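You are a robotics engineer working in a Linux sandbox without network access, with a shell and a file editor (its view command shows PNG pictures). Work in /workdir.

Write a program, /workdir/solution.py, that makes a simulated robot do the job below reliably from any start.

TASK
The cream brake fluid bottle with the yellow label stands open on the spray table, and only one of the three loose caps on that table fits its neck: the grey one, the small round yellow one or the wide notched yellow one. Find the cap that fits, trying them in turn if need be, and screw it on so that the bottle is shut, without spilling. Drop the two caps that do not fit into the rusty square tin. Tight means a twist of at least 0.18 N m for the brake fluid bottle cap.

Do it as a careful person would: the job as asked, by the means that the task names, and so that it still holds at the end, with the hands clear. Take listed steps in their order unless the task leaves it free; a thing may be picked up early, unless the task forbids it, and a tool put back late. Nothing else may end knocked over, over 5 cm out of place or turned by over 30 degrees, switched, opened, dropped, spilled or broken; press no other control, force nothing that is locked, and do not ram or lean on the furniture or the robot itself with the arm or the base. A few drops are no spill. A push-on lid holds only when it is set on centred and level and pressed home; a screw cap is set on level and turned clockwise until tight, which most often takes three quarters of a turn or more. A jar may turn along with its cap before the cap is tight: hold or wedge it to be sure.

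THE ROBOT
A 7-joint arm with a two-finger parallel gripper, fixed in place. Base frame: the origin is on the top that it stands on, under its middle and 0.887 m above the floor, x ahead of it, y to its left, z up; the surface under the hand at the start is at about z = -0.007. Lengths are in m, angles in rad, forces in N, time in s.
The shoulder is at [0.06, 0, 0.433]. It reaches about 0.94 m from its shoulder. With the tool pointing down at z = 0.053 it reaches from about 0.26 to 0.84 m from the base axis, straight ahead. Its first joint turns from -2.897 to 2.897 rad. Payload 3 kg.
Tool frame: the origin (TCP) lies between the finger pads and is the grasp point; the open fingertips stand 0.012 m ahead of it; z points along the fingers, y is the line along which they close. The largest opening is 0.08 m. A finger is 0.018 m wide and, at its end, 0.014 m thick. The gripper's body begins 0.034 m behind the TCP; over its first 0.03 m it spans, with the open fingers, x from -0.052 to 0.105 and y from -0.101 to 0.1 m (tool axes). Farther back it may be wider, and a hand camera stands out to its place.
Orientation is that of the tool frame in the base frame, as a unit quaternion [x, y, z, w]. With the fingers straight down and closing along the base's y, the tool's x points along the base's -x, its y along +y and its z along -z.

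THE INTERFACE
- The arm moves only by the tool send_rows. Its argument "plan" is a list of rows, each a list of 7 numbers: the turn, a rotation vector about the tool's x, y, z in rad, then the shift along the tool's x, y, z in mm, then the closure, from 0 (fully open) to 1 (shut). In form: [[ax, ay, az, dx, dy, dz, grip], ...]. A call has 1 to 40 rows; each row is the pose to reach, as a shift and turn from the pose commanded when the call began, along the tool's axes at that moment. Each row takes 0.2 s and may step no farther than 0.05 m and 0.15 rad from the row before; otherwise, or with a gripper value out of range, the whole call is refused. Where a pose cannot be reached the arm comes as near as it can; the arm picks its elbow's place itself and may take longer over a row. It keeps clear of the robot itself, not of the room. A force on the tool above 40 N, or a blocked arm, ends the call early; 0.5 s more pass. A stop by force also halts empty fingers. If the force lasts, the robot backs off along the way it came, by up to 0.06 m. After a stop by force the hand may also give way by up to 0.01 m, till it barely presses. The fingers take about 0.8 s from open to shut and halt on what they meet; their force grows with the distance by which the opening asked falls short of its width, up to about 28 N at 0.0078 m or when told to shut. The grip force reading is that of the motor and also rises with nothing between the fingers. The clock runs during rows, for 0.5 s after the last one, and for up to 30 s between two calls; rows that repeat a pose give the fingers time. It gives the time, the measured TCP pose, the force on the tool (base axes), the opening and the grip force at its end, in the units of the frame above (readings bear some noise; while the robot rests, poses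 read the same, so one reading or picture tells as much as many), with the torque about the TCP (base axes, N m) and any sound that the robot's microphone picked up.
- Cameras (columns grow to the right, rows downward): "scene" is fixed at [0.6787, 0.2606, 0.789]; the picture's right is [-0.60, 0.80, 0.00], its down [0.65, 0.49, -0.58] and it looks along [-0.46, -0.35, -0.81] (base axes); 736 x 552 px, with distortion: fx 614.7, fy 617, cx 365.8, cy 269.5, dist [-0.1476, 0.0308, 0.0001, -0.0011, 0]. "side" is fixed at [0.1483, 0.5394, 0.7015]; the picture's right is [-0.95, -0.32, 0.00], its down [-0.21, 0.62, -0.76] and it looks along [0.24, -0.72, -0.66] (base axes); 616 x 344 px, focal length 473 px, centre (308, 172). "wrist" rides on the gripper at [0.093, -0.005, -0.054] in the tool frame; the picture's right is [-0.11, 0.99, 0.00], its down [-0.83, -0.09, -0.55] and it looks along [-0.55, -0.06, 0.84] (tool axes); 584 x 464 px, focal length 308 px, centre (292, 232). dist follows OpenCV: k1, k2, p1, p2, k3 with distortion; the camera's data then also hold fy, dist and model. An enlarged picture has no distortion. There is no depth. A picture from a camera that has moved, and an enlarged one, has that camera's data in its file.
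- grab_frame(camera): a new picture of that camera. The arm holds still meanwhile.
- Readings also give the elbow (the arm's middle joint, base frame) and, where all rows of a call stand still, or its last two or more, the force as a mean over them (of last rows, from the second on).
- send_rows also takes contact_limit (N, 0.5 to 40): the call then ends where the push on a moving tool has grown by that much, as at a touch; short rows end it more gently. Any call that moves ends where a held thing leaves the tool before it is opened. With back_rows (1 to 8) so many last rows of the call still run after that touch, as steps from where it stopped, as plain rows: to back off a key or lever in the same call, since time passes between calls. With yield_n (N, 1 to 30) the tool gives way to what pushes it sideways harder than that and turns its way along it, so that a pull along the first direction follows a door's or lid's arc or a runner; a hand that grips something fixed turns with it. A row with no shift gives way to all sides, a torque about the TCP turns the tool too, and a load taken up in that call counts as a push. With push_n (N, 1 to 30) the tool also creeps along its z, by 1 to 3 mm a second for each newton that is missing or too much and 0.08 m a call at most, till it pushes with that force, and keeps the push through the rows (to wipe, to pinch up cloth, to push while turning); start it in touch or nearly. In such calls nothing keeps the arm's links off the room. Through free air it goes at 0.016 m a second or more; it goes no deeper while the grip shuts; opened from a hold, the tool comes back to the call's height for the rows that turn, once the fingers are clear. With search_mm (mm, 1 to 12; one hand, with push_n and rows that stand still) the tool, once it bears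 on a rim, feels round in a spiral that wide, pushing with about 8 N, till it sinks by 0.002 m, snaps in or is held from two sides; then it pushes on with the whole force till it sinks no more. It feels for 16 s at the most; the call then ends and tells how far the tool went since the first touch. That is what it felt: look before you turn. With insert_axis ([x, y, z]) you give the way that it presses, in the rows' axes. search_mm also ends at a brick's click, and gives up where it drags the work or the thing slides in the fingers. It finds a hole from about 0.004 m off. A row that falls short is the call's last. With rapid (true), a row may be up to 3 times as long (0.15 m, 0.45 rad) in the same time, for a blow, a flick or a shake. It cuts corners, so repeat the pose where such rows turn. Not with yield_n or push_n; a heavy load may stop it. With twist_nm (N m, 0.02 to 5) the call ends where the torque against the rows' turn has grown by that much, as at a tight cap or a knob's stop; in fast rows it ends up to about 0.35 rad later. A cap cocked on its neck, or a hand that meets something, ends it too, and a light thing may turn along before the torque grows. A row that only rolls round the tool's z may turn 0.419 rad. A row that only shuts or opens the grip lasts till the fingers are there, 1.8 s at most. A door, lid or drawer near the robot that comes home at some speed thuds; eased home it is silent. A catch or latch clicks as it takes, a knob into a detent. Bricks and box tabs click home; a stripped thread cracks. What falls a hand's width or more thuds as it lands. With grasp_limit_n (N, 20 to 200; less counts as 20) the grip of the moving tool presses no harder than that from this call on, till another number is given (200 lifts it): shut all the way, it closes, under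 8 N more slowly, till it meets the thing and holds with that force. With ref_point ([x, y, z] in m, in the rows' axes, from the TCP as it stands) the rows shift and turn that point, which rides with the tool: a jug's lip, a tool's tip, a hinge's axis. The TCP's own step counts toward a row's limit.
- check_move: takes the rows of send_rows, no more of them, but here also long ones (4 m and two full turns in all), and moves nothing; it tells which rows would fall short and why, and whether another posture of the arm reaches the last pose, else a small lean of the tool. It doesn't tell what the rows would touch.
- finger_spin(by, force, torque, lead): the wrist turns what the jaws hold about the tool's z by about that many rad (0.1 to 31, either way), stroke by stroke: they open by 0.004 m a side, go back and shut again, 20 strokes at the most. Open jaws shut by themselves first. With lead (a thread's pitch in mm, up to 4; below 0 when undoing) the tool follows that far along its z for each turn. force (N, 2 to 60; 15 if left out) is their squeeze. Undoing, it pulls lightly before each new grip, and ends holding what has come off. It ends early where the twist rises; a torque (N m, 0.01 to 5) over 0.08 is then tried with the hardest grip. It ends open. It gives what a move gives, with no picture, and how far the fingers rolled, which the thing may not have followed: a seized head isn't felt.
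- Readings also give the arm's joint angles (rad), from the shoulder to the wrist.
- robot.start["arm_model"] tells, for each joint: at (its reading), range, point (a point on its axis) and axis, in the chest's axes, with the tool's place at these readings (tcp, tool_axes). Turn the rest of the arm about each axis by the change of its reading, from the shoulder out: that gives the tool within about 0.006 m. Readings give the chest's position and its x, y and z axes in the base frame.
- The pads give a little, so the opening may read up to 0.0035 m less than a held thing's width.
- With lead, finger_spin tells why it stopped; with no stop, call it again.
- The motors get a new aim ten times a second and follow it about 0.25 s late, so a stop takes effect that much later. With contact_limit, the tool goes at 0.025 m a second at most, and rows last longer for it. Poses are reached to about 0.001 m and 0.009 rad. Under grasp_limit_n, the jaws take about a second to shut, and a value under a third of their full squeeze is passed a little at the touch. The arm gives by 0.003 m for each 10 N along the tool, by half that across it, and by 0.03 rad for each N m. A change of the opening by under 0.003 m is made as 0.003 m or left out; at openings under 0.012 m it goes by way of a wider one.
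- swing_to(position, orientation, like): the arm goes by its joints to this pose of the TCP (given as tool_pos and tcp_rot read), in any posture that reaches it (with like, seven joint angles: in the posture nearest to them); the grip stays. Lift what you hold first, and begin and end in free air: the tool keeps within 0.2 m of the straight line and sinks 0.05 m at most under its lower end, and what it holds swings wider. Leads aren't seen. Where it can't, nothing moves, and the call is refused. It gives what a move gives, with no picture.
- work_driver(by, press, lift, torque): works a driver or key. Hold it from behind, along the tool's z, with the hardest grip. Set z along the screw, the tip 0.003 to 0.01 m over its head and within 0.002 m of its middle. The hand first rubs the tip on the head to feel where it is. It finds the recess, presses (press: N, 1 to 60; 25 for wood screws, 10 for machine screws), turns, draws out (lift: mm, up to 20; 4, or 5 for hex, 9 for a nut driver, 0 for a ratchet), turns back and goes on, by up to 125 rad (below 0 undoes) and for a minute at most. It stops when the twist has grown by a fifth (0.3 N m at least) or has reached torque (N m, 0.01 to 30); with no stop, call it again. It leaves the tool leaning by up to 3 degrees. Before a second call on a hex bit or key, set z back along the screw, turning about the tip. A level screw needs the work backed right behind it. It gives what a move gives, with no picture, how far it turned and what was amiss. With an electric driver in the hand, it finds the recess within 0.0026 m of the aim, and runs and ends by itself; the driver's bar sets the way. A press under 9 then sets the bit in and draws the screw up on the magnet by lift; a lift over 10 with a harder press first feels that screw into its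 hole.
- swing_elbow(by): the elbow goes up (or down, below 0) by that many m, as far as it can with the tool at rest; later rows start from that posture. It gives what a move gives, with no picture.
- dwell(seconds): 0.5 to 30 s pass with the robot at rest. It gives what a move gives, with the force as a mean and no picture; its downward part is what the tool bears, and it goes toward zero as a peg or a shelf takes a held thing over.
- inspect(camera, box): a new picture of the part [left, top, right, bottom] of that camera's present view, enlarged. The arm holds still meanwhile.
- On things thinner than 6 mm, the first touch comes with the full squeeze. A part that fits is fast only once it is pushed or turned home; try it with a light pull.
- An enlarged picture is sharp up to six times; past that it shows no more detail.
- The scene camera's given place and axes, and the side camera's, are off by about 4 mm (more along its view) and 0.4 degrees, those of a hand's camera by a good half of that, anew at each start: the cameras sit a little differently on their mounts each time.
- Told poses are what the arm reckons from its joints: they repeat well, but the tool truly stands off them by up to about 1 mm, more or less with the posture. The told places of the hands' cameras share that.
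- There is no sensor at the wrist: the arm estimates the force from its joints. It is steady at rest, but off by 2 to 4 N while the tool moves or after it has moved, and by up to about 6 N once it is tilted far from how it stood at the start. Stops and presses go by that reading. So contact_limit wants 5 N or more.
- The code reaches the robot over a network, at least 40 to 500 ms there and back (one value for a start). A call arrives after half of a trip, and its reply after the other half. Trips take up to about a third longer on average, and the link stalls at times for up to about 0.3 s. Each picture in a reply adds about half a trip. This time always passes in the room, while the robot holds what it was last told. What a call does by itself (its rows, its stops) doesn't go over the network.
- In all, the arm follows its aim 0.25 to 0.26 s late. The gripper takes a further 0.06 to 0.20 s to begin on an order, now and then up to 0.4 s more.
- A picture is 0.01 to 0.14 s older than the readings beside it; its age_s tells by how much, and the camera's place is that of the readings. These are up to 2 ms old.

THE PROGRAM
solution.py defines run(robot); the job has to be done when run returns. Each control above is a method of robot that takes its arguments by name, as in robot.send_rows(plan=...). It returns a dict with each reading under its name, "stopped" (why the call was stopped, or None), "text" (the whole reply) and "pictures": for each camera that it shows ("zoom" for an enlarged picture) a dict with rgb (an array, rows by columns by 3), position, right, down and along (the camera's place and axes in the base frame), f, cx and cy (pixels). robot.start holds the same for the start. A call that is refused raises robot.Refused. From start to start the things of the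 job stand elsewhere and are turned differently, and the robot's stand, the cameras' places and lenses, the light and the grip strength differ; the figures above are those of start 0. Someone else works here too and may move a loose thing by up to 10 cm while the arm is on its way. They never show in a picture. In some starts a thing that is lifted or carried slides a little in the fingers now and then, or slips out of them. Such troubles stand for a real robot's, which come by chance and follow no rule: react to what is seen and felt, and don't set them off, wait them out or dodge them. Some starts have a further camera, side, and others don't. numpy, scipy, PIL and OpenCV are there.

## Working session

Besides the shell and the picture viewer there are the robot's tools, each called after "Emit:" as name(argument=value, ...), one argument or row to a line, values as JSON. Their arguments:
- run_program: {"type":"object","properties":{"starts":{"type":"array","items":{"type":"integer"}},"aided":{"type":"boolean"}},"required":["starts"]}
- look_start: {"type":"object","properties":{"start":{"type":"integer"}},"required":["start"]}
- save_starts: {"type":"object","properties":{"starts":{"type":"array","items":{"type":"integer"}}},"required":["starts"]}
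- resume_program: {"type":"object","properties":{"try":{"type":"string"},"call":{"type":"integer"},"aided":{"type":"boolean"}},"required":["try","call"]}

Start 0 reads:
clock: 0.0
tool_pos: [0.4735, -0.0874, 0.3484]
tcp_rot: [0.0, 1.0, 0.0, -0.001]
force: [0.0, 0.0, 0.0]
wrist_torque: [0.0, 0.0, 0.0]
opening: 0.0799
gripper_force: 0.1
joint angles: [0.077, -0.269, -0.288, 2.585, -0.105, 0.819, -0.129]
elbow: [0.054, -0.0241, 0.759]
chest position: [0.0001, 0.0001, 0.4329]
chest axes: [[1.0, -0.0003, 0.0], [0.0003, 1.0, 0.0], [0.0, 0.0, 1.0]]
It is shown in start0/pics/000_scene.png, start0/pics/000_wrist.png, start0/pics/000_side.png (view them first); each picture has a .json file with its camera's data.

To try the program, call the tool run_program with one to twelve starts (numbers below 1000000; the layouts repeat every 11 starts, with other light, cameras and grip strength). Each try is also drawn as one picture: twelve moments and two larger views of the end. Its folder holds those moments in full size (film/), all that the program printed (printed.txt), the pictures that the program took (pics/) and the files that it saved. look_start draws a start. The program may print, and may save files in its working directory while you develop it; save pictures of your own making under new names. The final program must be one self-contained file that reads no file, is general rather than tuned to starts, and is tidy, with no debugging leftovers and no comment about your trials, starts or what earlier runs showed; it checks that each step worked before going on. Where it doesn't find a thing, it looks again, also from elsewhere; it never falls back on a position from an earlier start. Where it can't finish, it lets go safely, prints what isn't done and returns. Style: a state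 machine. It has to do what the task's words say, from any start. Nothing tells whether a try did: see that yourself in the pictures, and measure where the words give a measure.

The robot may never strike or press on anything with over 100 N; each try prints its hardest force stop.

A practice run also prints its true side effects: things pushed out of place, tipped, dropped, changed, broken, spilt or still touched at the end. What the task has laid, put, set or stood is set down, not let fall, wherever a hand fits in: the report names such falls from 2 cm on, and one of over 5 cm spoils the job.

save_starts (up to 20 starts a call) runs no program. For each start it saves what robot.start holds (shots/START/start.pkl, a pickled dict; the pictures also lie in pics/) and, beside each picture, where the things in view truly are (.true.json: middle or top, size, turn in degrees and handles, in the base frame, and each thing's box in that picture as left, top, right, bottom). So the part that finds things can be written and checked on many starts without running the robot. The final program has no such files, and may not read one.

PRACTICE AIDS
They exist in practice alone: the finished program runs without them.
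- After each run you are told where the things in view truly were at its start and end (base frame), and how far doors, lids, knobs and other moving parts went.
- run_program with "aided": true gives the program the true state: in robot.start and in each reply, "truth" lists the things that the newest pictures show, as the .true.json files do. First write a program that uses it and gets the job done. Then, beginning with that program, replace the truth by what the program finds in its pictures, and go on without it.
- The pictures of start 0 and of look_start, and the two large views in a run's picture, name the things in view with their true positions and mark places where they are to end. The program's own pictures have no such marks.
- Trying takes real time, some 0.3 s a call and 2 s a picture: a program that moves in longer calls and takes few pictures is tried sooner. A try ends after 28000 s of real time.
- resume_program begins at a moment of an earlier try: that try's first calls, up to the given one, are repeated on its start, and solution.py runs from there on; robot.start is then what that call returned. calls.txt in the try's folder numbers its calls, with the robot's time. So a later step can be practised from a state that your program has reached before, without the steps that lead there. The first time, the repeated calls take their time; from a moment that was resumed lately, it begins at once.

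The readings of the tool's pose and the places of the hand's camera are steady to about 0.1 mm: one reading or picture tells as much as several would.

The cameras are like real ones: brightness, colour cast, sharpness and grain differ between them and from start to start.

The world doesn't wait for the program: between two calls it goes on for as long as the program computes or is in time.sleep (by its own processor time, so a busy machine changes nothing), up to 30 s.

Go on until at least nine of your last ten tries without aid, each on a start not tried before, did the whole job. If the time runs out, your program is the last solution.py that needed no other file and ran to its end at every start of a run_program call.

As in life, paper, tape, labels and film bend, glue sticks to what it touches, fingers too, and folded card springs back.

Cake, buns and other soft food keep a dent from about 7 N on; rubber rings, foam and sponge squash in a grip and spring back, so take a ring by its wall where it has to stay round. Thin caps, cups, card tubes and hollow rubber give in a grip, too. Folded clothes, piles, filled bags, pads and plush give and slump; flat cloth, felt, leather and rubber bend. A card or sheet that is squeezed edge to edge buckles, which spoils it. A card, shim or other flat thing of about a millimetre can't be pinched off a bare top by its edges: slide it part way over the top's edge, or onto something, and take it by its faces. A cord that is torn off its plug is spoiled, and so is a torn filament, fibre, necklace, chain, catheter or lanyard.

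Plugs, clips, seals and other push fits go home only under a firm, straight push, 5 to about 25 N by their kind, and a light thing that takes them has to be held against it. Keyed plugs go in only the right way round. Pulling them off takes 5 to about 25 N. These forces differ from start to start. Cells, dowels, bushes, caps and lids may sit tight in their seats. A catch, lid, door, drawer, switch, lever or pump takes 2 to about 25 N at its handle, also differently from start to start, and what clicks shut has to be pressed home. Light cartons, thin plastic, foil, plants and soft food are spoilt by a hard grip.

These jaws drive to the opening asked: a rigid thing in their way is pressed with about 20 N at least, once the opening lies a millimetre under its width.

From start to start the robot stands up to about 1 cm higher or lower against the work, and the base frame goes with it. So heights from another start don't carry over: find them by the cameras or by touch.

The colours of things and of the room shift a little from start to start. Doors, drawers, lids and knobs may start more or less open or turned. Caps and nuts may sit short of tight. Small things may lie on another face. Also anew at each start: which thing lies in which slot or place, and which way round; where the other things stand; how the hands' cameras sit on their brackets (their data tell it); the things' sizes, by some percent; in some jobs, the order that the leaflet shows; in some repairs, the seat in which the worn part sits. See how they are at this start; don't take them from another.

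```bash
cd /workdir; ls -laR . | head -50; cat start0/pics/*.json; nproc; python3 -c "import cv2, scipy, numpy; print(cv2.__version__, scipy.__version__, numpy.__version__)"; pip list 2>/dev/null
```

```text
.:
total 16
drwxr-xr-x  4 agent agent 4096 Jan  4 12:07 .
drwxr-xr-x 22 root  root  4096 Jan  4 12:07 ..
drwxr-xr-x  2 agent agent 4096 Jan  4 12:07 pics
drwxr-xr-x  3 agent agent 4096 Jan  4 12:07 start0

./pics:
total 8
drwxr-xr-x 2 agent agent 4096 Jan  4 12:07 .
drwxr-xr-x 4 agent agent 4096 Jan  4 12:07 ..

./start0:
total 12
drwxr-xr-x 3 agent agent 4096 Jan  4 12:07 .
drwxr-xr-x 4 agent agent 4096 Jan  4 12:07 ..
drwxr-xr-x 2 agent agent 4096 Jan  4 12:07 pics

./start0/pics:
total 1164
drwxr-xr-x 2 agent agent   4096 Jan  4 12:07 .
drwxr-xr-x 3 agent agent   4096 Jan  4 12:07 ..
-rw-r--r-- 1 agent agent    275 Jan  1  1970 000_scene.json
-rw-r--r-- 1 agent agent 545843 Jan  1  1970 000_scene.png
-rw-r--r-- 1 agent agent    196 Jan  1  1970 000_side.json
-rw-r--r-- 1 agent agent 266820 Jan  1  1970 000_side.png
-rw-r--r-- 1 agent agent    199 Jan  1  1970 000_wrist.json
-rw-r--r-- 1 agent agent 348286 Jan  1  1970 000_wrist.png
{"position": [0.6787, 0.2606, 0.789], "right": [-0.6037, 0.7972, 0.0], "down": [0.6478, 0.4905, -0.583], "along": [-0.4647, -0.3519, -0.8125], "f": 614.7, "cx": 365.8, "cy": 269.5, "fy": 617.0, "dist": [-0.1476, 0.0308, 0.0001, -0.0011, 0], "model": "radial", "age_s": 0.114}{"position": [0.1483, 0.5394, 0.7015], "right": [-0.9473, -0.3204, 0.0], "down": [-0.21, 0.6209, -0.7553], "along": [0.242, -0.7155, -0.6554], "f": 472.6, "cx": 308.0, "cy": 172.0, "age_s": 0.134}{"position": [0.3805, -0.093, 0.4012], "right": [0.1103, 0.9939, 0.0018], "down": [0.8319, -0.0933, 0.5469], "along": [0.5438, -0.0588, -0.8372], "f": 307.5, "cx": 292.0, "cy":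 232.0, "age_s": 0.109}2
4.12.0 1.16.1 2.3.5
```

View /workdir/start0/pics/000_scene.png

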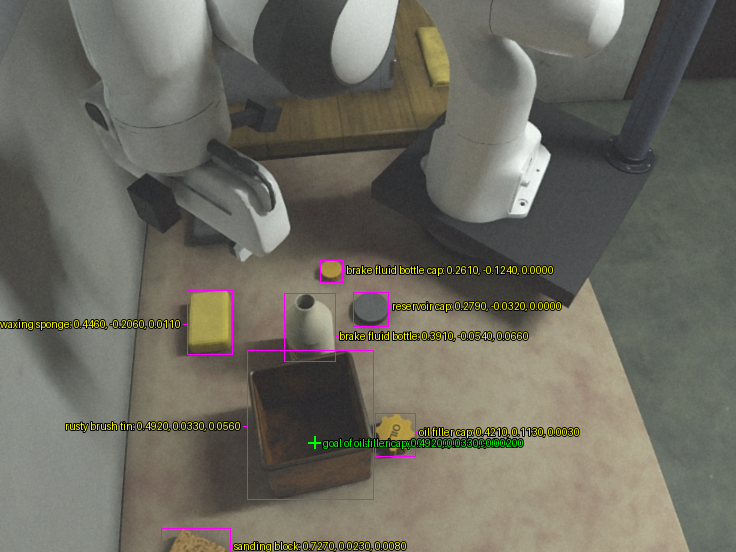

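View /workdir/start0/pics/000_wrist.png

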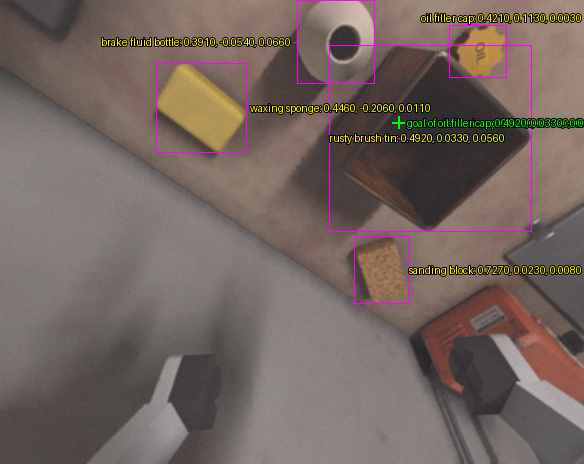

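View /workdir/start0/pics/000_side.png

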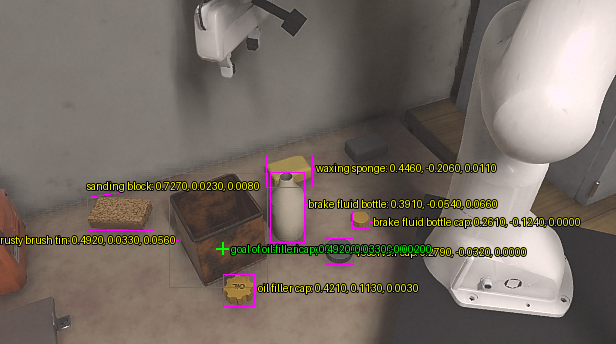

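Emit:
save_starts(
  starts=[0,1,2,3,4,5,6,7,8,9,10,11,12,13,14,15,16,17,18,19],
)

```text
shots/0: start.pkl, pics/000_scene.true.json, pics/000_wrist.true.json, pics/000_side.true.json
shots/1: start.pkl, pics/000_scene.true.json, pics/000_wrist.true.json, pics/000_side.true.json
shots/2: start.pkl, pics/000_scene.true.json, pics/000_wrist.true.json, pics/000_side.true.json
shots/3: start.pkl, pics/000_scene.true.json, pics/000_wrist.true.json, pics/000_side.true.json
shots/4: start.pkl, pics/000_scene.true.json, pics/000_wrist.true.json, pics/000_side.true.json
shots/5: start.pkl, pics/000_scene.true.json, pics/000_wrist.true.json, pics/000_side.true.json
shots/6: start.pkl, pics/000_scene.true.json, pics/000_wrist.true.json, pics/000_side.true.json
shots/7: start.pkl, pics/000_scene.true.json, pics/000_wrist.true.json, pics/000_side.true.json
shots/8: start.pkl, pics/000_scene.true.json, pics/000_wrist.true.json, pics/000_side.true.json
shots/9: start.pkl, pics/000_scene.true.json, pics/000_wrist.true.json, pics/000_side.true.json
shots/10: start.pkl, pics/000_scene.true.json, pics/000_wrist.true.json, pics/000_side.true.json
shots/11: start.pkl, pics/000_scene.true.json, pics/000_wrist.true.json, pics/000_side.true.json
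shots/12: start.pkl, pics/000_scene.true.json, pics/000_wrist.true.json, pics/000_side.true.json
shots/13: start.pkl, pics/000_scene.true.json, pics/000_wrist.true.json, pics/000_side.true.json
shots/14: start.pkl, pics/000_scene.true.json, pics/000_wrist.true.json, pics/000_side.true.json
shots/15: start.pkl, pics/000_scene.true.json, pics/000_wrist.true.json, pics/000_side.true.json
shots/16: start.pkl, pics/000_scene.true.json, pics/000_wrist.true.json, pics/000_side.true.json
shots/17: start.pkl, pics/000_scene.true.json, pics/000_wrist.true.json, pics/000_side.true.json
shots/18: start.pkl, pics/000_scene.true.json, pics/000_wrist.true.json, pics/000_side.true.json
shots/19: start.pkl, pics/000_scene.true.json, pics/000_wrist.true.json, pics/000_side.true.json
```

```bash
cd /workdir; ls shots/0 shots/0/pics; cat shots/0/pics/000_scene.true.json; echo; python3 -c "
import pickle
s=pickle.load(open('shots/0/start.pkl','rb'))
for k,v in s.items():
    if k=='pictures':
        for c,p in v.items(): print(c,{a:(b if a!='rgb' else b.shape) for a,b in p.items()})
    else: print(k,v)
"
```

```text
shots/0:
pics
start.pkl

shots/0/pics:
000_scene.json
000_scene.png
000_scene.true.json
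000_side.json
000_side.png
000_side.true.json
000_wrist.json
000_wrist.png
000_wrist.true.json
{"time_s": 0.0, "things": [{"name": "brake fluid bottle", "centre": [0.391, -0.054, 0.066], "size": [0.064, 0.063, 0.145], "yaw": 56.0, "tilt": 0, "foot_top_z": [-0.007, 0.138], "box": [284, 293, 335, 361]}, {"name": "reservoir cap", "centre": [0.279, -0.032, 0.0], "size": [0.052, 0.052, 0.014], "yaw": 11.0, "tilt": 0, "foot_top_z": [-0.007, 0.007], "box": [353, 292, 388, 326]}, {"name": "rusty brush tin", "centre": [0.492, 0.033, 0.056], "size": [0.124, 0.124, 0.125], "yaw": 50.0, "tilt": 0, "foot_top_z": [-0.007, 0.118], "box": [247, 350, 373, 499]}, {"name": "oil filler cap", "centre": [0.421, 0.113, 0.003], "size": [0.052, 0.052, 0.02], "yaw": 17.0, "tilt": 0, "foot_top_z": [-0.007, 0.013], "box": [375, 413, 415, 456]}, {"name": "waxing sponge", "centre": [0.446, -0.206, 0.011], "corners": [[0.495, -0.197, 0.017], [0.457, -0.157, 0.017], [0.397, -0.215, 0.017], [0.435, -0.255, 0.017]], "top_z": 0.028, "box": [187, 290, 232, 354]}, {"name": "brake fluid bottle cap", "centre": [0.261, -0.124, 0.0], "size": [0.034, 0.034, 0.014], "yaw": 10.0, "tilt": 0, "foot_top_z": [-0.007, 0.007], "box": [320, 260, 342, 282]}, {"name": "sanding block", "centre": [0.727, 0.023, 0.008], "size": [0.11, 0.062, 0.03], "yaw": -165.0, "tilt": 0, "foot_top_z": [-0.007, 0.023], "box": [161, 528, 230, 568]}]}
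stopped None
text clock: 0.0
tool_pos: [0.4735, -0.0874, 0.3484]
tcp_rot: [0.0, 1.0, 0.0, -0.001]
force: [0.0, 0.0, 0.0]
wrist_torque: [0.0, 0.0, 0.0]
opening: 0.0799
gripper_force: 0.1
joint angles: [0.077, -0.269, -0.288, 2.585, -0.105, 0.819, -0.129]
elbow: [0.054, -0.0241, 0.759]
chest position: [0.0001, 0.0001, 0.4329]
chest axes: [[1.0, -0.0003, 0.0], [0.0003, 1.0, 0.0], [0.0, 0.0, 1.0]]
clock 0.0
tool_pos [0.4735, -0.0874, 0.3484]
tcp_rot [0.0, 1.0, 0.0, -0.001]
force [0.0, 0.0, 0.0]
wrist_torque [0.0, 0.0, 0.0]
opening 0.0799
gripper_force 0.1
joint angles [0.077, -0.269, -0.288, 2.585, -0.105, 0.819, -0.129]
elbow [0.054, -0.0241, 0.759]
chest position [0.0001, 0.0001, 0.4329]
chest axes [[1.0, -0.0003, 0.0], [0.0003, 1.0, 0.0], [0.0, 0.0, 1.0]]
scene {'position': array([0.6787, 0.2606, 0.789 ]), 'right': array([-0.6037,  0.7972,  0.    ]), 'down': array([ 0.6478,  0.4905, -0.583 ]), 'along': array([-0.4647, -0.3519, -0.8125]), 'f': 614.7, 'cx': 365.8, 'cy': 269.5, 'fy': 617.0, 'dist': array([-1.476e-01,  3.080e-02,  1.000e-04, -1.100e-03,  0.000e+00]), 'model': 'radial', 'age_s': 0.114, 'rgb': (552, 736, 3)}
wrist {'position': array([ 0.3805, -0.093 ,  0.4012]), 'right': array([0.1103, 0.9939, 0.0018]), 'down': array([ 0.8319, -0.0933,  0.5469]), 'along': array([ 0.5438, -0.0588, -0.8372]), 'f': 307.5, 'cx': 292.0, 'cy': 232.0, 'age_s': 0.109, 'rgb': (464, 584, 3)}
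side {'position': array([0.1483, 0.5394, 0.7015]), 'right': array([-0.9473, -0.3204,  0.    ]), 'down': array([-0.21  ,  0.6209, -0.7553]), 'along': array([ 0.242 , -0.7155, -0.6554]), 'f': 472.6, 'cx': 308.0, 'cy': 172.0, 'age_s': 0.134, 'rgb': (344, 616, 3)}
arm_model {'at': [0.07767, -0.26896, -0.28815, 2.58571, -0.1042, 0.81804, -0.12933], 'range': [[-2.86234, 2.86234], [-1.72788, 1.72788], [-2.86234, 2.86234], [0.10472, 3.03687], [-2.86234, 2.86234], [-0.57596, 3.12414], [-3.64774, 2.07694]], 'point': [[0.06, 0.0, 0.0], [0.06, 0.0, 0.0], [-0.0237, -0.0065, 0.3047], [0.0541, -0.024, 0.3257], [0.3863, -0.0759, 0.1227], [0.3863, -0.0759, 0.1227], [0.4735, -0.0872, 0.0156]], 'axis': [[0.0, 0.0, 1.0], [-0.0776, 0.997, 0.0], [-0.2649, -0.0206, 0.9641], [0.1988, 0.9771, 0.0755], [0.7229, -0.0942, -0.6845], [0.1289, 0.9917, -0.0003], [-0.0012, -0.0001, -1.0]], 'slides': [False, False, False, False, False, False, False], 'tcp': [0.4733, -0.0872, -0.0844], 'tool_axes': [[-1.0, 0.0, 0.0012], [0.0, 1.0, -0.0001], [-0.0012, -0.0001, -1.0]]}
```

```bash
cd /workdir; mkdir -p dev; cat > dev/ov.py <<'E'
import pickle, json, glob, numpy as np, cv2
for s in range(20):
    d=pickle.load(open(f'shots/{s}/start.pkl','rb'))
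    print('==',s,d['tool_pos'],d['tcp_rot'],d['joint angles'],d['pictures']['scene']['position'],list(d['pictures']))
    T={}
    for f in glob.glob(f'shots/{s}/pics/*.true.json'):
        for t in json.load(open(f))['things']:
            T.setdefault(t['name'],t); T[t['name']].setdefault('in',[]).append(f.split('_')[-1][:2])
    for n in sorted(T):
        t=T[n]; print('   ',n,t['centre'],t.get('size'),t.get('yaw'),t.get('tilt'),t.get('foot_top_z'),t['in'])
for cam in ['scene','wrist','side']:
    for k in range(2):
        ims=[cv2.resize(cv2.imread(f'shots/{s}/pics/000_{cam}.png'),(660,495)) for s in range(k*9,k*9+9)]
        cv2.imwrite(f'dev/ov_{cam}{k}.png',np.vstack([np.hstack(ims[i*3:i*3+3]) for i in range(3)]))
E
python3 dev/ov.py
```

```text
== 0 [0.4735, -0.0874, 0.3484] [0.0, 1.0, 0.0, -0.001] [0.077, -0.269, -0.288, 2.585, -0.105, 0.819, -0.129] [0.6787 0.2606 0.789 ] ['scene', 'wrist', 'side']
    brake fluid bottle [0.391, -0.054, 0.066] [0.064, 0.063, 0.145] 56.0 0 [-0.007, 0.138] ['wr', 'si', 'sc']
    brake fluid bottle cap [0.261, -0.124, 0.0] [0.034, 0.034, 0.014] 10.0 0 [-0.007, 0.007] ['wr', 'si', 'sc']
    oil filler cap [0.421, 0.113, 0.003] [0.052, 0.052, 0.02] 17.0 0 [-0.007, 0.013] ['wr', 'si', 'sc']
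    reservoir cap [0.279, -0.032, 0.0] [0.052, 0.052, 0.014] 11.0 0 [-0.007, 0.007] ['wr', 'si', 'sc']
    rusty brush tin [0.492, 0.033, 0.056] [0.124, 0.124, 0.125] 50.0 0 [-0.007, 0.118] ['wr', 'si', 'sc']
    sanding block [0.727, 0.023, 0.008] [0.11, 0.062, 0.03] -165.0 0 [-0.007, 0.023] ['wr', 'si', 'sc']
    waxing sponge [0.446, -0.206, 0.011] None None None None ['wr', 'si', 'sc']
== 1 [0.2037, 0.3391, 0.4192] [0.001, 1.0, 0.0, 0.0] [1.152, -0.548, 0.017, 2.639, 0.01, 1.051, 1.162] [ 0.5614 -0.0105  0.9035] ['scene', 'wrist', 'side']
    brake fluid bottle [0.42, 0.241, 0.07] [0.064, 0.063, 0.145] -95.0 0 [-0.002, 0.143] ['wr', 'si', 'sc']
    oil filler cap [0.25, 0.209, 0.008] [0.052, 0.052, 0.02] 154.0 0 [-0.002, 0.018] ['wr', 'si', 'sc']
    reservoir cap [0.332, 0.285, 0.005] [0.052, 0.052, 0.014] 123.0 0 [-0.002, 0.012] ['wr', 'si', 'sc']
    rusty brush tin [0.027, 0.31, 0.06] [0.124, 0.124, 0.125] -42.0 0 [-0.002, 0.123] ['wr', 'si', 'sc']
    waxing sponge [0.182, 0.476, 0.015] None None None None ['wr', 'si', 'sc']
== 2 [0.257, -0.3908, 0.4373] [-0.001, 1.0, 0.0, 0.0] [-1.101, -0.335, -0.002, 2.412, 0.0, 1.065, -1.105] [0.8299 0.0219 0.8255] ['scene', 'wrist', 'side']
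    brake fluid bottle [0.19, -0.23, 0.072] [0.064, 0.063, 0.145] 47.0 0 [0.0, 0.145] ['wr', 'si', 'sc']
    oil filler cap [0.369, -0.043, 0.01] [0.052, 0.052, 0.02] -11.0 0 [0.0, 0.02] ['wr', 'si', 'sc']
    reservoir cap [0.022, -0.218, 0.007] [0.052, 0.052, 0.014] -91.0 0 [0.0, 0.014] ['wr', 'si', 'sc']
    rusty brush tin [0.439, -0.324, 0.062] [0.124, 0.124, 0.125] -35.0 0 [0.0, 0.125] ['wr', 'si', 'sc']
    waxing sponge [0.159, -0.489, 0.017] None None None None ['wr', 'si', 'sc']
== 3 [0.204, 0.4201, 0.404] [0.0, 1.0, 0.0, 0.0] [1.197, -0.279, 0.044, 2.449, 0.014, 0.97, 1.23] [ 0.3284 -0.4086  0.7501] ['scene', 'wrist', 'side']
    brake fluid bottle [0.343, 0.085, 0.07] [0.064, 0.063, 0.145] 113.0 0 [-0.002, 0.143] ['wr', 'si', 'sc']
    oil filler cap [0.323, 0.195, 0.008] [0.052, 0.052, 0.02] -99.0 0 [-0.002, 0.018] ['wr', 'si', 'sc']
    reservoir cap [0.186, -0.022, 0.005] [0.052, 0.052, 0.014] -45.0 0 [-0.002, 0.012] ['wr', 'si', 'sc']
    rusty brush tin [0.18, 0.338, 0.06] [0.124, 0.124, 0.125] -144.0 0 [-0.002, 0.123] ['wr', 'si', 'sc']
== 4 [0.485, 0.0125, 0.4263] [0.0, 1.0, 0.0, 0.001] [0.003, -0.365, 0.023, 2.47, 0.009, 1.035, 0.021] [0.0614 0.8167 0.8666] ['scene', 'wrist', 'side']
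    brake fluid bottle [0.375, 0.271, 0.067] [0.064, 0.063, 0.145] 128.0 0 [-0.006, 0.139] ['wr', 'si', 'sc']
    oil filler cap [0.229, 0.321, 0.004] [0.052, 0.052, 0.02] 116.0 0 [-0.006, 0.014] ['wr', 'si', 'sc']
    primer foam pad [0.485, 0.002, 0.012] None None None None ['wr', 'si', 'sc']
    reservoir cap [0.156, 0.187, 0.001] [0.052, 0.052, 0.014] -45.0 0 [-0.006, 0.008] ['wr', 'si', 'sc']
    rusty brush tin [0.212, 0.526, 0.057] [0.124, 0.124, 0.125] -140.0 0 [-0.006, 0.119] ['wr', 'si', 'sc']
== 5 [0.418, 0.0344, 0.4208] [0.0, 1.0, 0.0, 0.0] [0.346, -0.595, -0.236, 2.656, -0.15, 1.073, 0.222] [-0.0726  0.3826  0.7661] ['scene', 'wrist', 'side']
    brake fluid bottle [0.485, -0.046, 0.064] [0.064, 0.063, 0.145] 164.0 0 [-0.009, 0.136] ['wr', 'si', 'sc']
    brake fluid bottle cap [0.38, -0.062, -0.002] [0.034, 0.034, 0.014] -23.0 0 [-0.009, 0.005] ['wr', 'si', 'sc']
    oil filler cap [0.485, 0.251, 0.001] [0.052, 0.052, 0.02] -169.0 0 [-0.009, 0.011] ['wr', 'si', 'sc']
    reservoir cap [0.334, -0.009, -0.002] [0.052, 0.052, 0.014] 19.0 0 [-0.009, 0.005] ['wr', 'si', 'sc']
    rusty brush tin [0.352, 0.131, 0.054] [0.124, 0.124, 0.125] -31.0 0 [-0.009, 0.116] ['wr', 'si', 'sc']
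== 6 [0.2497, -0.3252, 0.4062] [0.001, 1.0, 0.001, 0.0] [-1.023, -0.501, -0.019, 2.639, -0.01, 1.005, -1.031] [0.5871 0.4189 0.8201] ['scene', 'wrist', 'side']
    brake fluid bottle [0.34, -0.146, 0.066] [0.064, 0.063, 0.145] 61.0 0 [-0.007, 0.138] ['wr', 'si', 'sc']
    brake fluid bottle cap [0.324, -0.253, 0.0] [0.034, 0.034, 0.014] -18.0 0 [-0.007, 0.007] ['wr', 'si', 'sc']
    oil filler cap [0.359, 0.069, 0.003] [0.052, 0.052, 0.02] 67.0 0 [-0.007, 0.013] ['wr', 'si', 'sc']
    primer foam pad [0.34, -0.337, 0.011] None None None None ['wr', 'si', 'sc']
    reservoir cap [0.208, -0.197, 0.0] [0.052, 0.052, 0.014] -12.0 0 [-0.007, 0.007] ['wr', 'si', 'sc']
    rusty brush tin [0.539, 0.003, 0.056] [0.124, 0.124, 0.125] 124.0 0 [-0.007, 0.118] ['wr', 'si', 'sc']
== 7 [0.4622, -0.1484, 0.4072] [0.0, 1.0, 0.0, 0.0] [-0.211, -0.335, -0.138, 2.491, -0.054, 0.983, -0.311] [0.6954 0.4624 0.5874] ['scene', 'wrist', 'side']
    brake fluid bottle [0.448, -0.285, 0.068] [0.064, 0.063, 0.145] -83.0 0 [-0.005, 0.14] ['wr', 'si', 'sc']
    brake fluid bottle cap [0.301, -0.254, 0.002] [0.034, 0.034, 0.014] -43.0 0 [-0.005, 0.009] ['wr', 'si', 'sc']
    oil filler cap [0.294, 0.035, 0.005] [0.052, 0.052, 0.02] 7.0 0 [-0.005, 0.015] ['wr', 'si', 'sc']
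    reservoir cap [0.277, -0.153, 0.002] [0.052, 0.052, 0.014] -41.0 0 [-0.005, 0.009] ['wr', 'si', 'sc']
    rusty brush tin [0.49, -0.016, 0.058] [0.124, 0.124, 0.125] 104.0 0 [-0.005, 0.12] ['wr', 'si', 'sc']
== 8 [0.1194, 0.3715, 0.3747] [0.0, 1.0, 0.0, 0.0] [1.368, -0.457, 0.045, 2.691, 0.024, 0.908, 1.393] [0.2492 1.0061 1.097 ] ['scene', 'wrist', 'side']
    brake fluid bottle [0.093, 0.317, 0.066] [0.064, 0.063, 0.145] 137.0 0 [-0.006, 0.139] ['wr', 'si', 'sc']
    oil filler cap [0.156, 0.49, 0.004] [0.052, 0.052, 0.02] 64.0 0 [-0.006, 0.014] ['wr', 'si', 'sc']
    reservoir cap [0.16, 0.038, 0.001] [0.052, 0.052, 0.014] 10.0 0 [-0.006, 0.008] ['wr', 'si', 'sc']
    rusty brush tin [0.263, 0.346, 0.056] [0.124, 0.124, 0.125] 99.0 0 [-0.006, 0.119] ['wr', 'si', 'sc']
== 9 [0.4728, -0.1091, 0.393] [-0.001, 1.0, 0.0, 0.001] [-0.22, -0.319, -0.038, 2.517, -0.014, 0.942, -0.248] [0.1723 0.6658 0.6147] ['scene', 'wrist', 'side']
    brake fluid bottle [0.551, 0.059, 0.071] [0.064, 0.063, 0.145] 148.0 0 [-0.001, 0.144] ['wr', 'si', 'sc']
    brake fluid bottle cap [0.318, -0.213, 0.006] [0.034, 0.034, 0.014] 0.0 0 [-0.001, 0.013] ['wr', 'si', 'sc']
    oil filler cap [0.268, 0.051, 0.009] [0.052, 0.052, 0.02] -61.0 0 [-0.001, 0.019] ['wr', 'si', 'sc']
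    primer foam pad [0.373, -0.311, 0.016] None None None None ['wr', 'si', 'sc']
    reservoir cap [0.272, -0.065, 0.006] [0.052, 0.052, 0.014] -89.0 0 [-0.001, 0.013] ['wr', 'si', 'sc']
    rusty brush tin [0.391, 0.161, 0.061] [0.124, 0.124, 0.125] 64.0 0 [-0.001, 0.124] ['wr', 'si', 'sc']
    waxing sponge [0.503, -0.159, 0.016] None None None None ['wr', 'si', 'sc']
== 10 [0.4094, 0.2791, 0.3795] [0.0, 1.0, 0.0, 0.0] [0.984, -0.246, -0.304, 2.473, -0.093, 0.906, 0.745] [0.0427 0.5829 0.7216] ['scene', 'wrist', 'side']
    brake fluid bottle [0.485, 0.016, 0.068] [0.064, 0.063, 0.145] 45.0 0 [-0.005, 0.14] ['wr', 'si', 'sc']
    oil filler cap [0.36, 0.063, 0.005] [0.052, 0.052, 0.02] 13.0 0 [-0.005, 0.015] ['wr', 'si', 'sc']
    reservoir cap [0.243, -0.121, 0.002] [0.052, 0.052, 0.014] -82.0 0 [-0.005, 0.009] ['wr', 'si', 'sc']
    rusty brush tin [0.428, 0.182, 0.058] [0.124, 0.124, 0.125] -38.0 0 [-0.005, 0.12] ['wr', 'si', 'sc']
== 11 [0.3827, -0.2611, 0.4046] [0.003, 1.0, 0.0, -0.001] [-0.023, -0.457, -0.627, 2.524, -0.311, 1.019, -0.428] [-0.0475 -0.5882  0.6001] ['scene', 'wrist', 'side']
    brake fluid bottle [0.391, -0.054, 0.066] [0.064, 0.063, 0.145] 56.0 0 [-0.007, 0.138] ['wr', 'si', 'sc']
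    brake fluid bottle cap [0.261, -0.124, 0.0] [0.034, 0.034, 0.014] 10.0 0 [-0.007, 0.007] ['wr', 'si', 'sc']
    oil filler cap [0.421, 0.113, 0.003] [0.052, 0.052, 0.02] 17.0 0 [-0.007, 0.013] ['wr', 'si', 'sc']
    primer foam pad [0.302, -0.345, 0.011] None None None None ['wr', 'si', 'sc']
    reservoir cap [0.279, -0.032, 0.0] [0.052, 0.052, 0.014] 11.0 0 [-0.007, 0.007] ['wr', 'si', 'sc']
    rusty brush tin [0.492, 0.033, 0.056] [0.124, 0.124, 0.125] 50.0 0 [-0.007, 0.118] ['wr', 'si', 'sc']
    waxing sponge [0.446, -0.206, 0.011] None None None None ['wr', 'si', 'sc']
== 12 [0.4332, 0.2189, 0.3333] [-0.001, 1.0, -0.001, -0.001] [0.497, -0.199, 0.035, 2.571, 0.009, 0.771, 0.524] [ 0.3746 -0.251   0.8598] ['scene', 'wrist', 'side']
    brake fluid bottle [0.42, 0.241, 0.07] [0.064, 0.063, 0.145] -95.0 0 [-0.002, 0.143] ['wr', 'si', 'sc']
    brake fluid bottle cap [0.424, 0.382, 0.005] [0.034, 0.034, 0.014] 94.0 0 [-0.002, 0.012] ['wr', 'si', 'sc']
    oil filler cap [0.25, 0.209, 0.008] [0.052, 0.052, 0.02] 154.0 0 [-0.002, 0.018] ['wr', 'si', 'sc']
    primer foam pad [0.382, 0.471, 0.015] None None None None ['wr', 'si', 'sc']
    reservoir cap [0.332, 0.285, 0.005] [0.052, 0.052, 0.014] 123.0 0 [-0.002, 0.012] ['wr', 'si', 'sc']
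    rusty brush tin [0.027, 0.31, 0.06] [0.124, 0.124, 0.125] -42.0 0 [-0.002, 0.123] ['wr', 'si', 'sc']
== 13 [0.4184, -0.2095, 0.3896] [0.0, 1.0, 0.0, 0.0] [-0.049, -0.391, -0.469, 2.552, -0.213, 0.953, -0.363] [-0.3512 -0.4148  0.8558] ['scene', 'wrist', 'side']
    brake fluid bottle [0.19, -0.23, 0.072] [0.064, 0.063, 0.145] 47.0 0 [0.0, 0.145] ['wr', 'si', 'sc']
    oil filler cap [0.369, -0.043, 0.01] [0.052, 0.052, 0.02] -11.0 0 [0.0, 0.02] ['wr', 'si', 'sc']
    reservoir cap [0.022, -0.218, 0.007] [0.052, 0.052, 0.014] -91.0 0 [0.0, 0.014] ['wr', 'si', 'sc']
    rusty brush tin [0.439, -0.324, 0.062] [0.124, 0.124, 0.125] -35.0 0 [0.0, 0.125] ['wr', 'si', 'sc']
== 14 [0.4819, -0.0519, 0.335] [0.003, 1.0, 0.001, -0.001] [0.002, -0.225, -0.126, 2.592, -0.038, 0.775, -0.089] [0.5135 0.7785 1.1256] ['scene', 'wrist', 'side']
    brake fluid bottle [0.343, 0.085, 0.07] [0.064, 0.063, 0.145] 113.0 0 [-0.002, 0.143] ['wr', 'si', 'sc']
    brake fluid bottle cap [0.273, -0.014, 0.005] [0.034, 0.034, 0.014] -64.0 0 [-0.002, 0.012] ['wr', 'si', 'sc']
    oil filler cap [0.323, 0.195, 0.008] [0.052, 0.052, 0.02] -99.0 0 [-0.002, 0.018] ['wr', 'si', 'sc']
    primer foam pad [0.483, -0.05, 0.015] None None None None ['wr', 'si', 'sc']
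    reservoir cap [0.186, -0.022, 0.005] [0.052, 0.052, 0.014] -45.0 0 [-0.002, 0.012] ['wr', 'si', 'sc']
    rusty brush tin [0.18, 0.338, 0.06] [0.124, 0.124, 0.125] -144.0 0 [-0.002, 0.123] ['wr', 'si', 'sc']
    waxing sponge [0.5, 0.149, 0.015] None None None None ['wr', 'si', 'sc']
== 15 [0.0775, 0.5074, 0.4004] [0.0, 1.0, 0.0, 0.0] [1.286, -0.087, 0.246, 2.251, 0.026, 0.974, 1.517] [0.1983 0.9236 0.7047] ['scene', 'wrist', 'side']
    brake fluid bottle [0.375, 0.271, 0.067] [0.064, 0.063, 0.145] 128.0 0 [-0.006, 0.139] ['wr', 'si', 'sc']
    oil filler cap [0.229, 0.321, 0.004] [0.052, 0.052, 0.02] 116.0 0 [-0.006, 0.014] ['wr', 'si', 'sc']
    reservoir cap [0.156, 0.187, 0.001] [0.052, 0.052, 0.014] -45.0 0 [-0.006, 0.008] ['wr', 'si', 'sc']
    rusty brush tin [0.212, 0.526, 0.057] [0.124, 0.124, 0.125] -140.0 0 [-0.006, 0.119] ['wr', 'si', 'sc']
== 16 [0.423, -0.2376, 0.3448] [0.0, 1.0, 0.0, 0.0] [0.246, -0.316, -0.829, 2.546, -0.314, 0.838, -0.344] [0.1255 0.7307 1.0487] ['scene', 'wrist', 'side']
    brake fluid bottle [0.485, -0.046, 0.064] [0.064, 0.063, 0.145] 164.0 0 [-0.009, 0.136] ['wr', 'si', 'sc']
    brake fluid bottle cap [0.38, -0.063, -0.002] [0.034, 0.034, 0.014] -23.0 0 [-0.009, 0.005] ['wr', 'si', 'sc']
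    oil filler cap [0.485, 0.251, 0.001] [0.052, 0.052, 0.02] -169.0 0 [-0.009, 0.011] ['wr', 'si', 'sc']
    primer foam pad [0.372, -0.3, 0.009] None None None None ['wr', 'si', 'sc']
    reservoir cap [0.334, -0.009, -0.002] [0.052, 0.052, 0.014] 19.0 0 [-0.009, 0.005] ['wr', 'si', 'sc']
    rusty brush tin [0.352, 0.131, 0.054] [0.124, 0.124, 0.125] -31.0 0 [-0.009, 0.116] ['wr', 'si', 'sc']
    waxing sponge [0.499, -0.145, 0.009] None None None None ['wr', 'si', 'sc']
== 17 [0.3988, -0.2761, 0.4159] [-0.001, 1.0, 0.0, 0.0] [0.106, -0.429, -0.744, 2.44, -0.33, 1.052, -0.422] [0.7162 0.4488 0.6929] ['scene', 'wrist', 'side']
    brake fluid bottle [0.34, -0.146, 0.066] [0.064, 0.063, 0.145] 61.0 0 [-0.007, 0.138] ['wr', 'si', 'sc']
    brake fluid bottle cap [0.324, -0.253, 0.0] [0.034, 0.034, 0.014] -18.0 0 [-0.007, 0.007] ['wr', 'si', 'sc']
    oil filler cap [0.359, 0.069, 0.003] [0.052, 0.052, 0.02] 67.0 0 [-0.007, 0.013] ['wr', 'si', 'sc']
    primer foam pad [0.34, -0.337, 0.011] None None None None ['wr', 'si', 'sc']
    reservoir cap [0.208, -0.197, 0.0] [0.052, 0.052, 0.014] -12.0 0 [-0.007, 0.007] ['wr', 'si', 'sc']
    rusty brush tin [0.539, 0.003, 0.056] [0.124, 0.124, 0.125] 124.0 0 [-0.007, 0.118] ['wr', 'si', 'sc']
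    waxing sponge [0.487, -0.201, 0.011] None None None None ['wr', 'si', 'sc']
== 18 [0.4643, 0.0232, 0.3674] [0.0, 1.0, 0.0, 0.0] [0.04, -0.347, 0.017, 2.618, 0.009, 0.873, 0.052] [0.771  0.7358 0.8087] ['scene', 'wrist', 'side']
    brake fluid bottle [0.448, -0.285, 0.068] [0.064, 0.063, 0.145] -83.0 0 [-0.005, 0.14] ['wr', 'si', 'sc']
    oil filler cap [0.294, 0.035, 0.005] [0.052, 0.052, 0.02] 7.0 0 [-0.005, 0.015] ['wr', 'si', 'sc']
    reservoir cap [0.277, -0.153, 0.002] [0.052, 0.052, 0.014] -41.0 0 [-0.005, 0.009] ['wr', 'si', 'sc']
    rusty brush tin [0.49, -0.016, 0.058] [0.124, 0.124, 0.125] 104.0 0 [-0.005, 0.12] ['wr', 'si', 'sc']
== 19 [-0.076, 0.4794, 0.3804] [0.001, 1.0, 0.001, 0.0] [0.789, -0.173, 1.038, 2.307, 0.185, 0.929, 1.712] [0.1131 1.1384 0.9618] ['scene', 'wrist', 'side']
    brake fluid bottle [0.093, 0.317, 0.066] [0.064, 0.063, 0.145] 137.0 0 [-0.006, 0.139] ['wr', 'si', 'sc']
    oil filler cap [0.156, 0.49, 0.004] [0.052, 0.052, 0.02] 64.0 0 [-0.006, 0.014] ['wr', 'si', 'sc']
    reservoir cap [0.16, 0.038, 0.001] [0.052, 0.052, 0.014] 10.0 0 [-0.006, 0.008] ['wr', 'si', 'sc']
    rusty brush tin [0.263, 0.346, 0.056] [0.124, 0.124, 0.125] 99.0 0 [-0.006, 0.119] ['wr', 'si', 'sc']
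```

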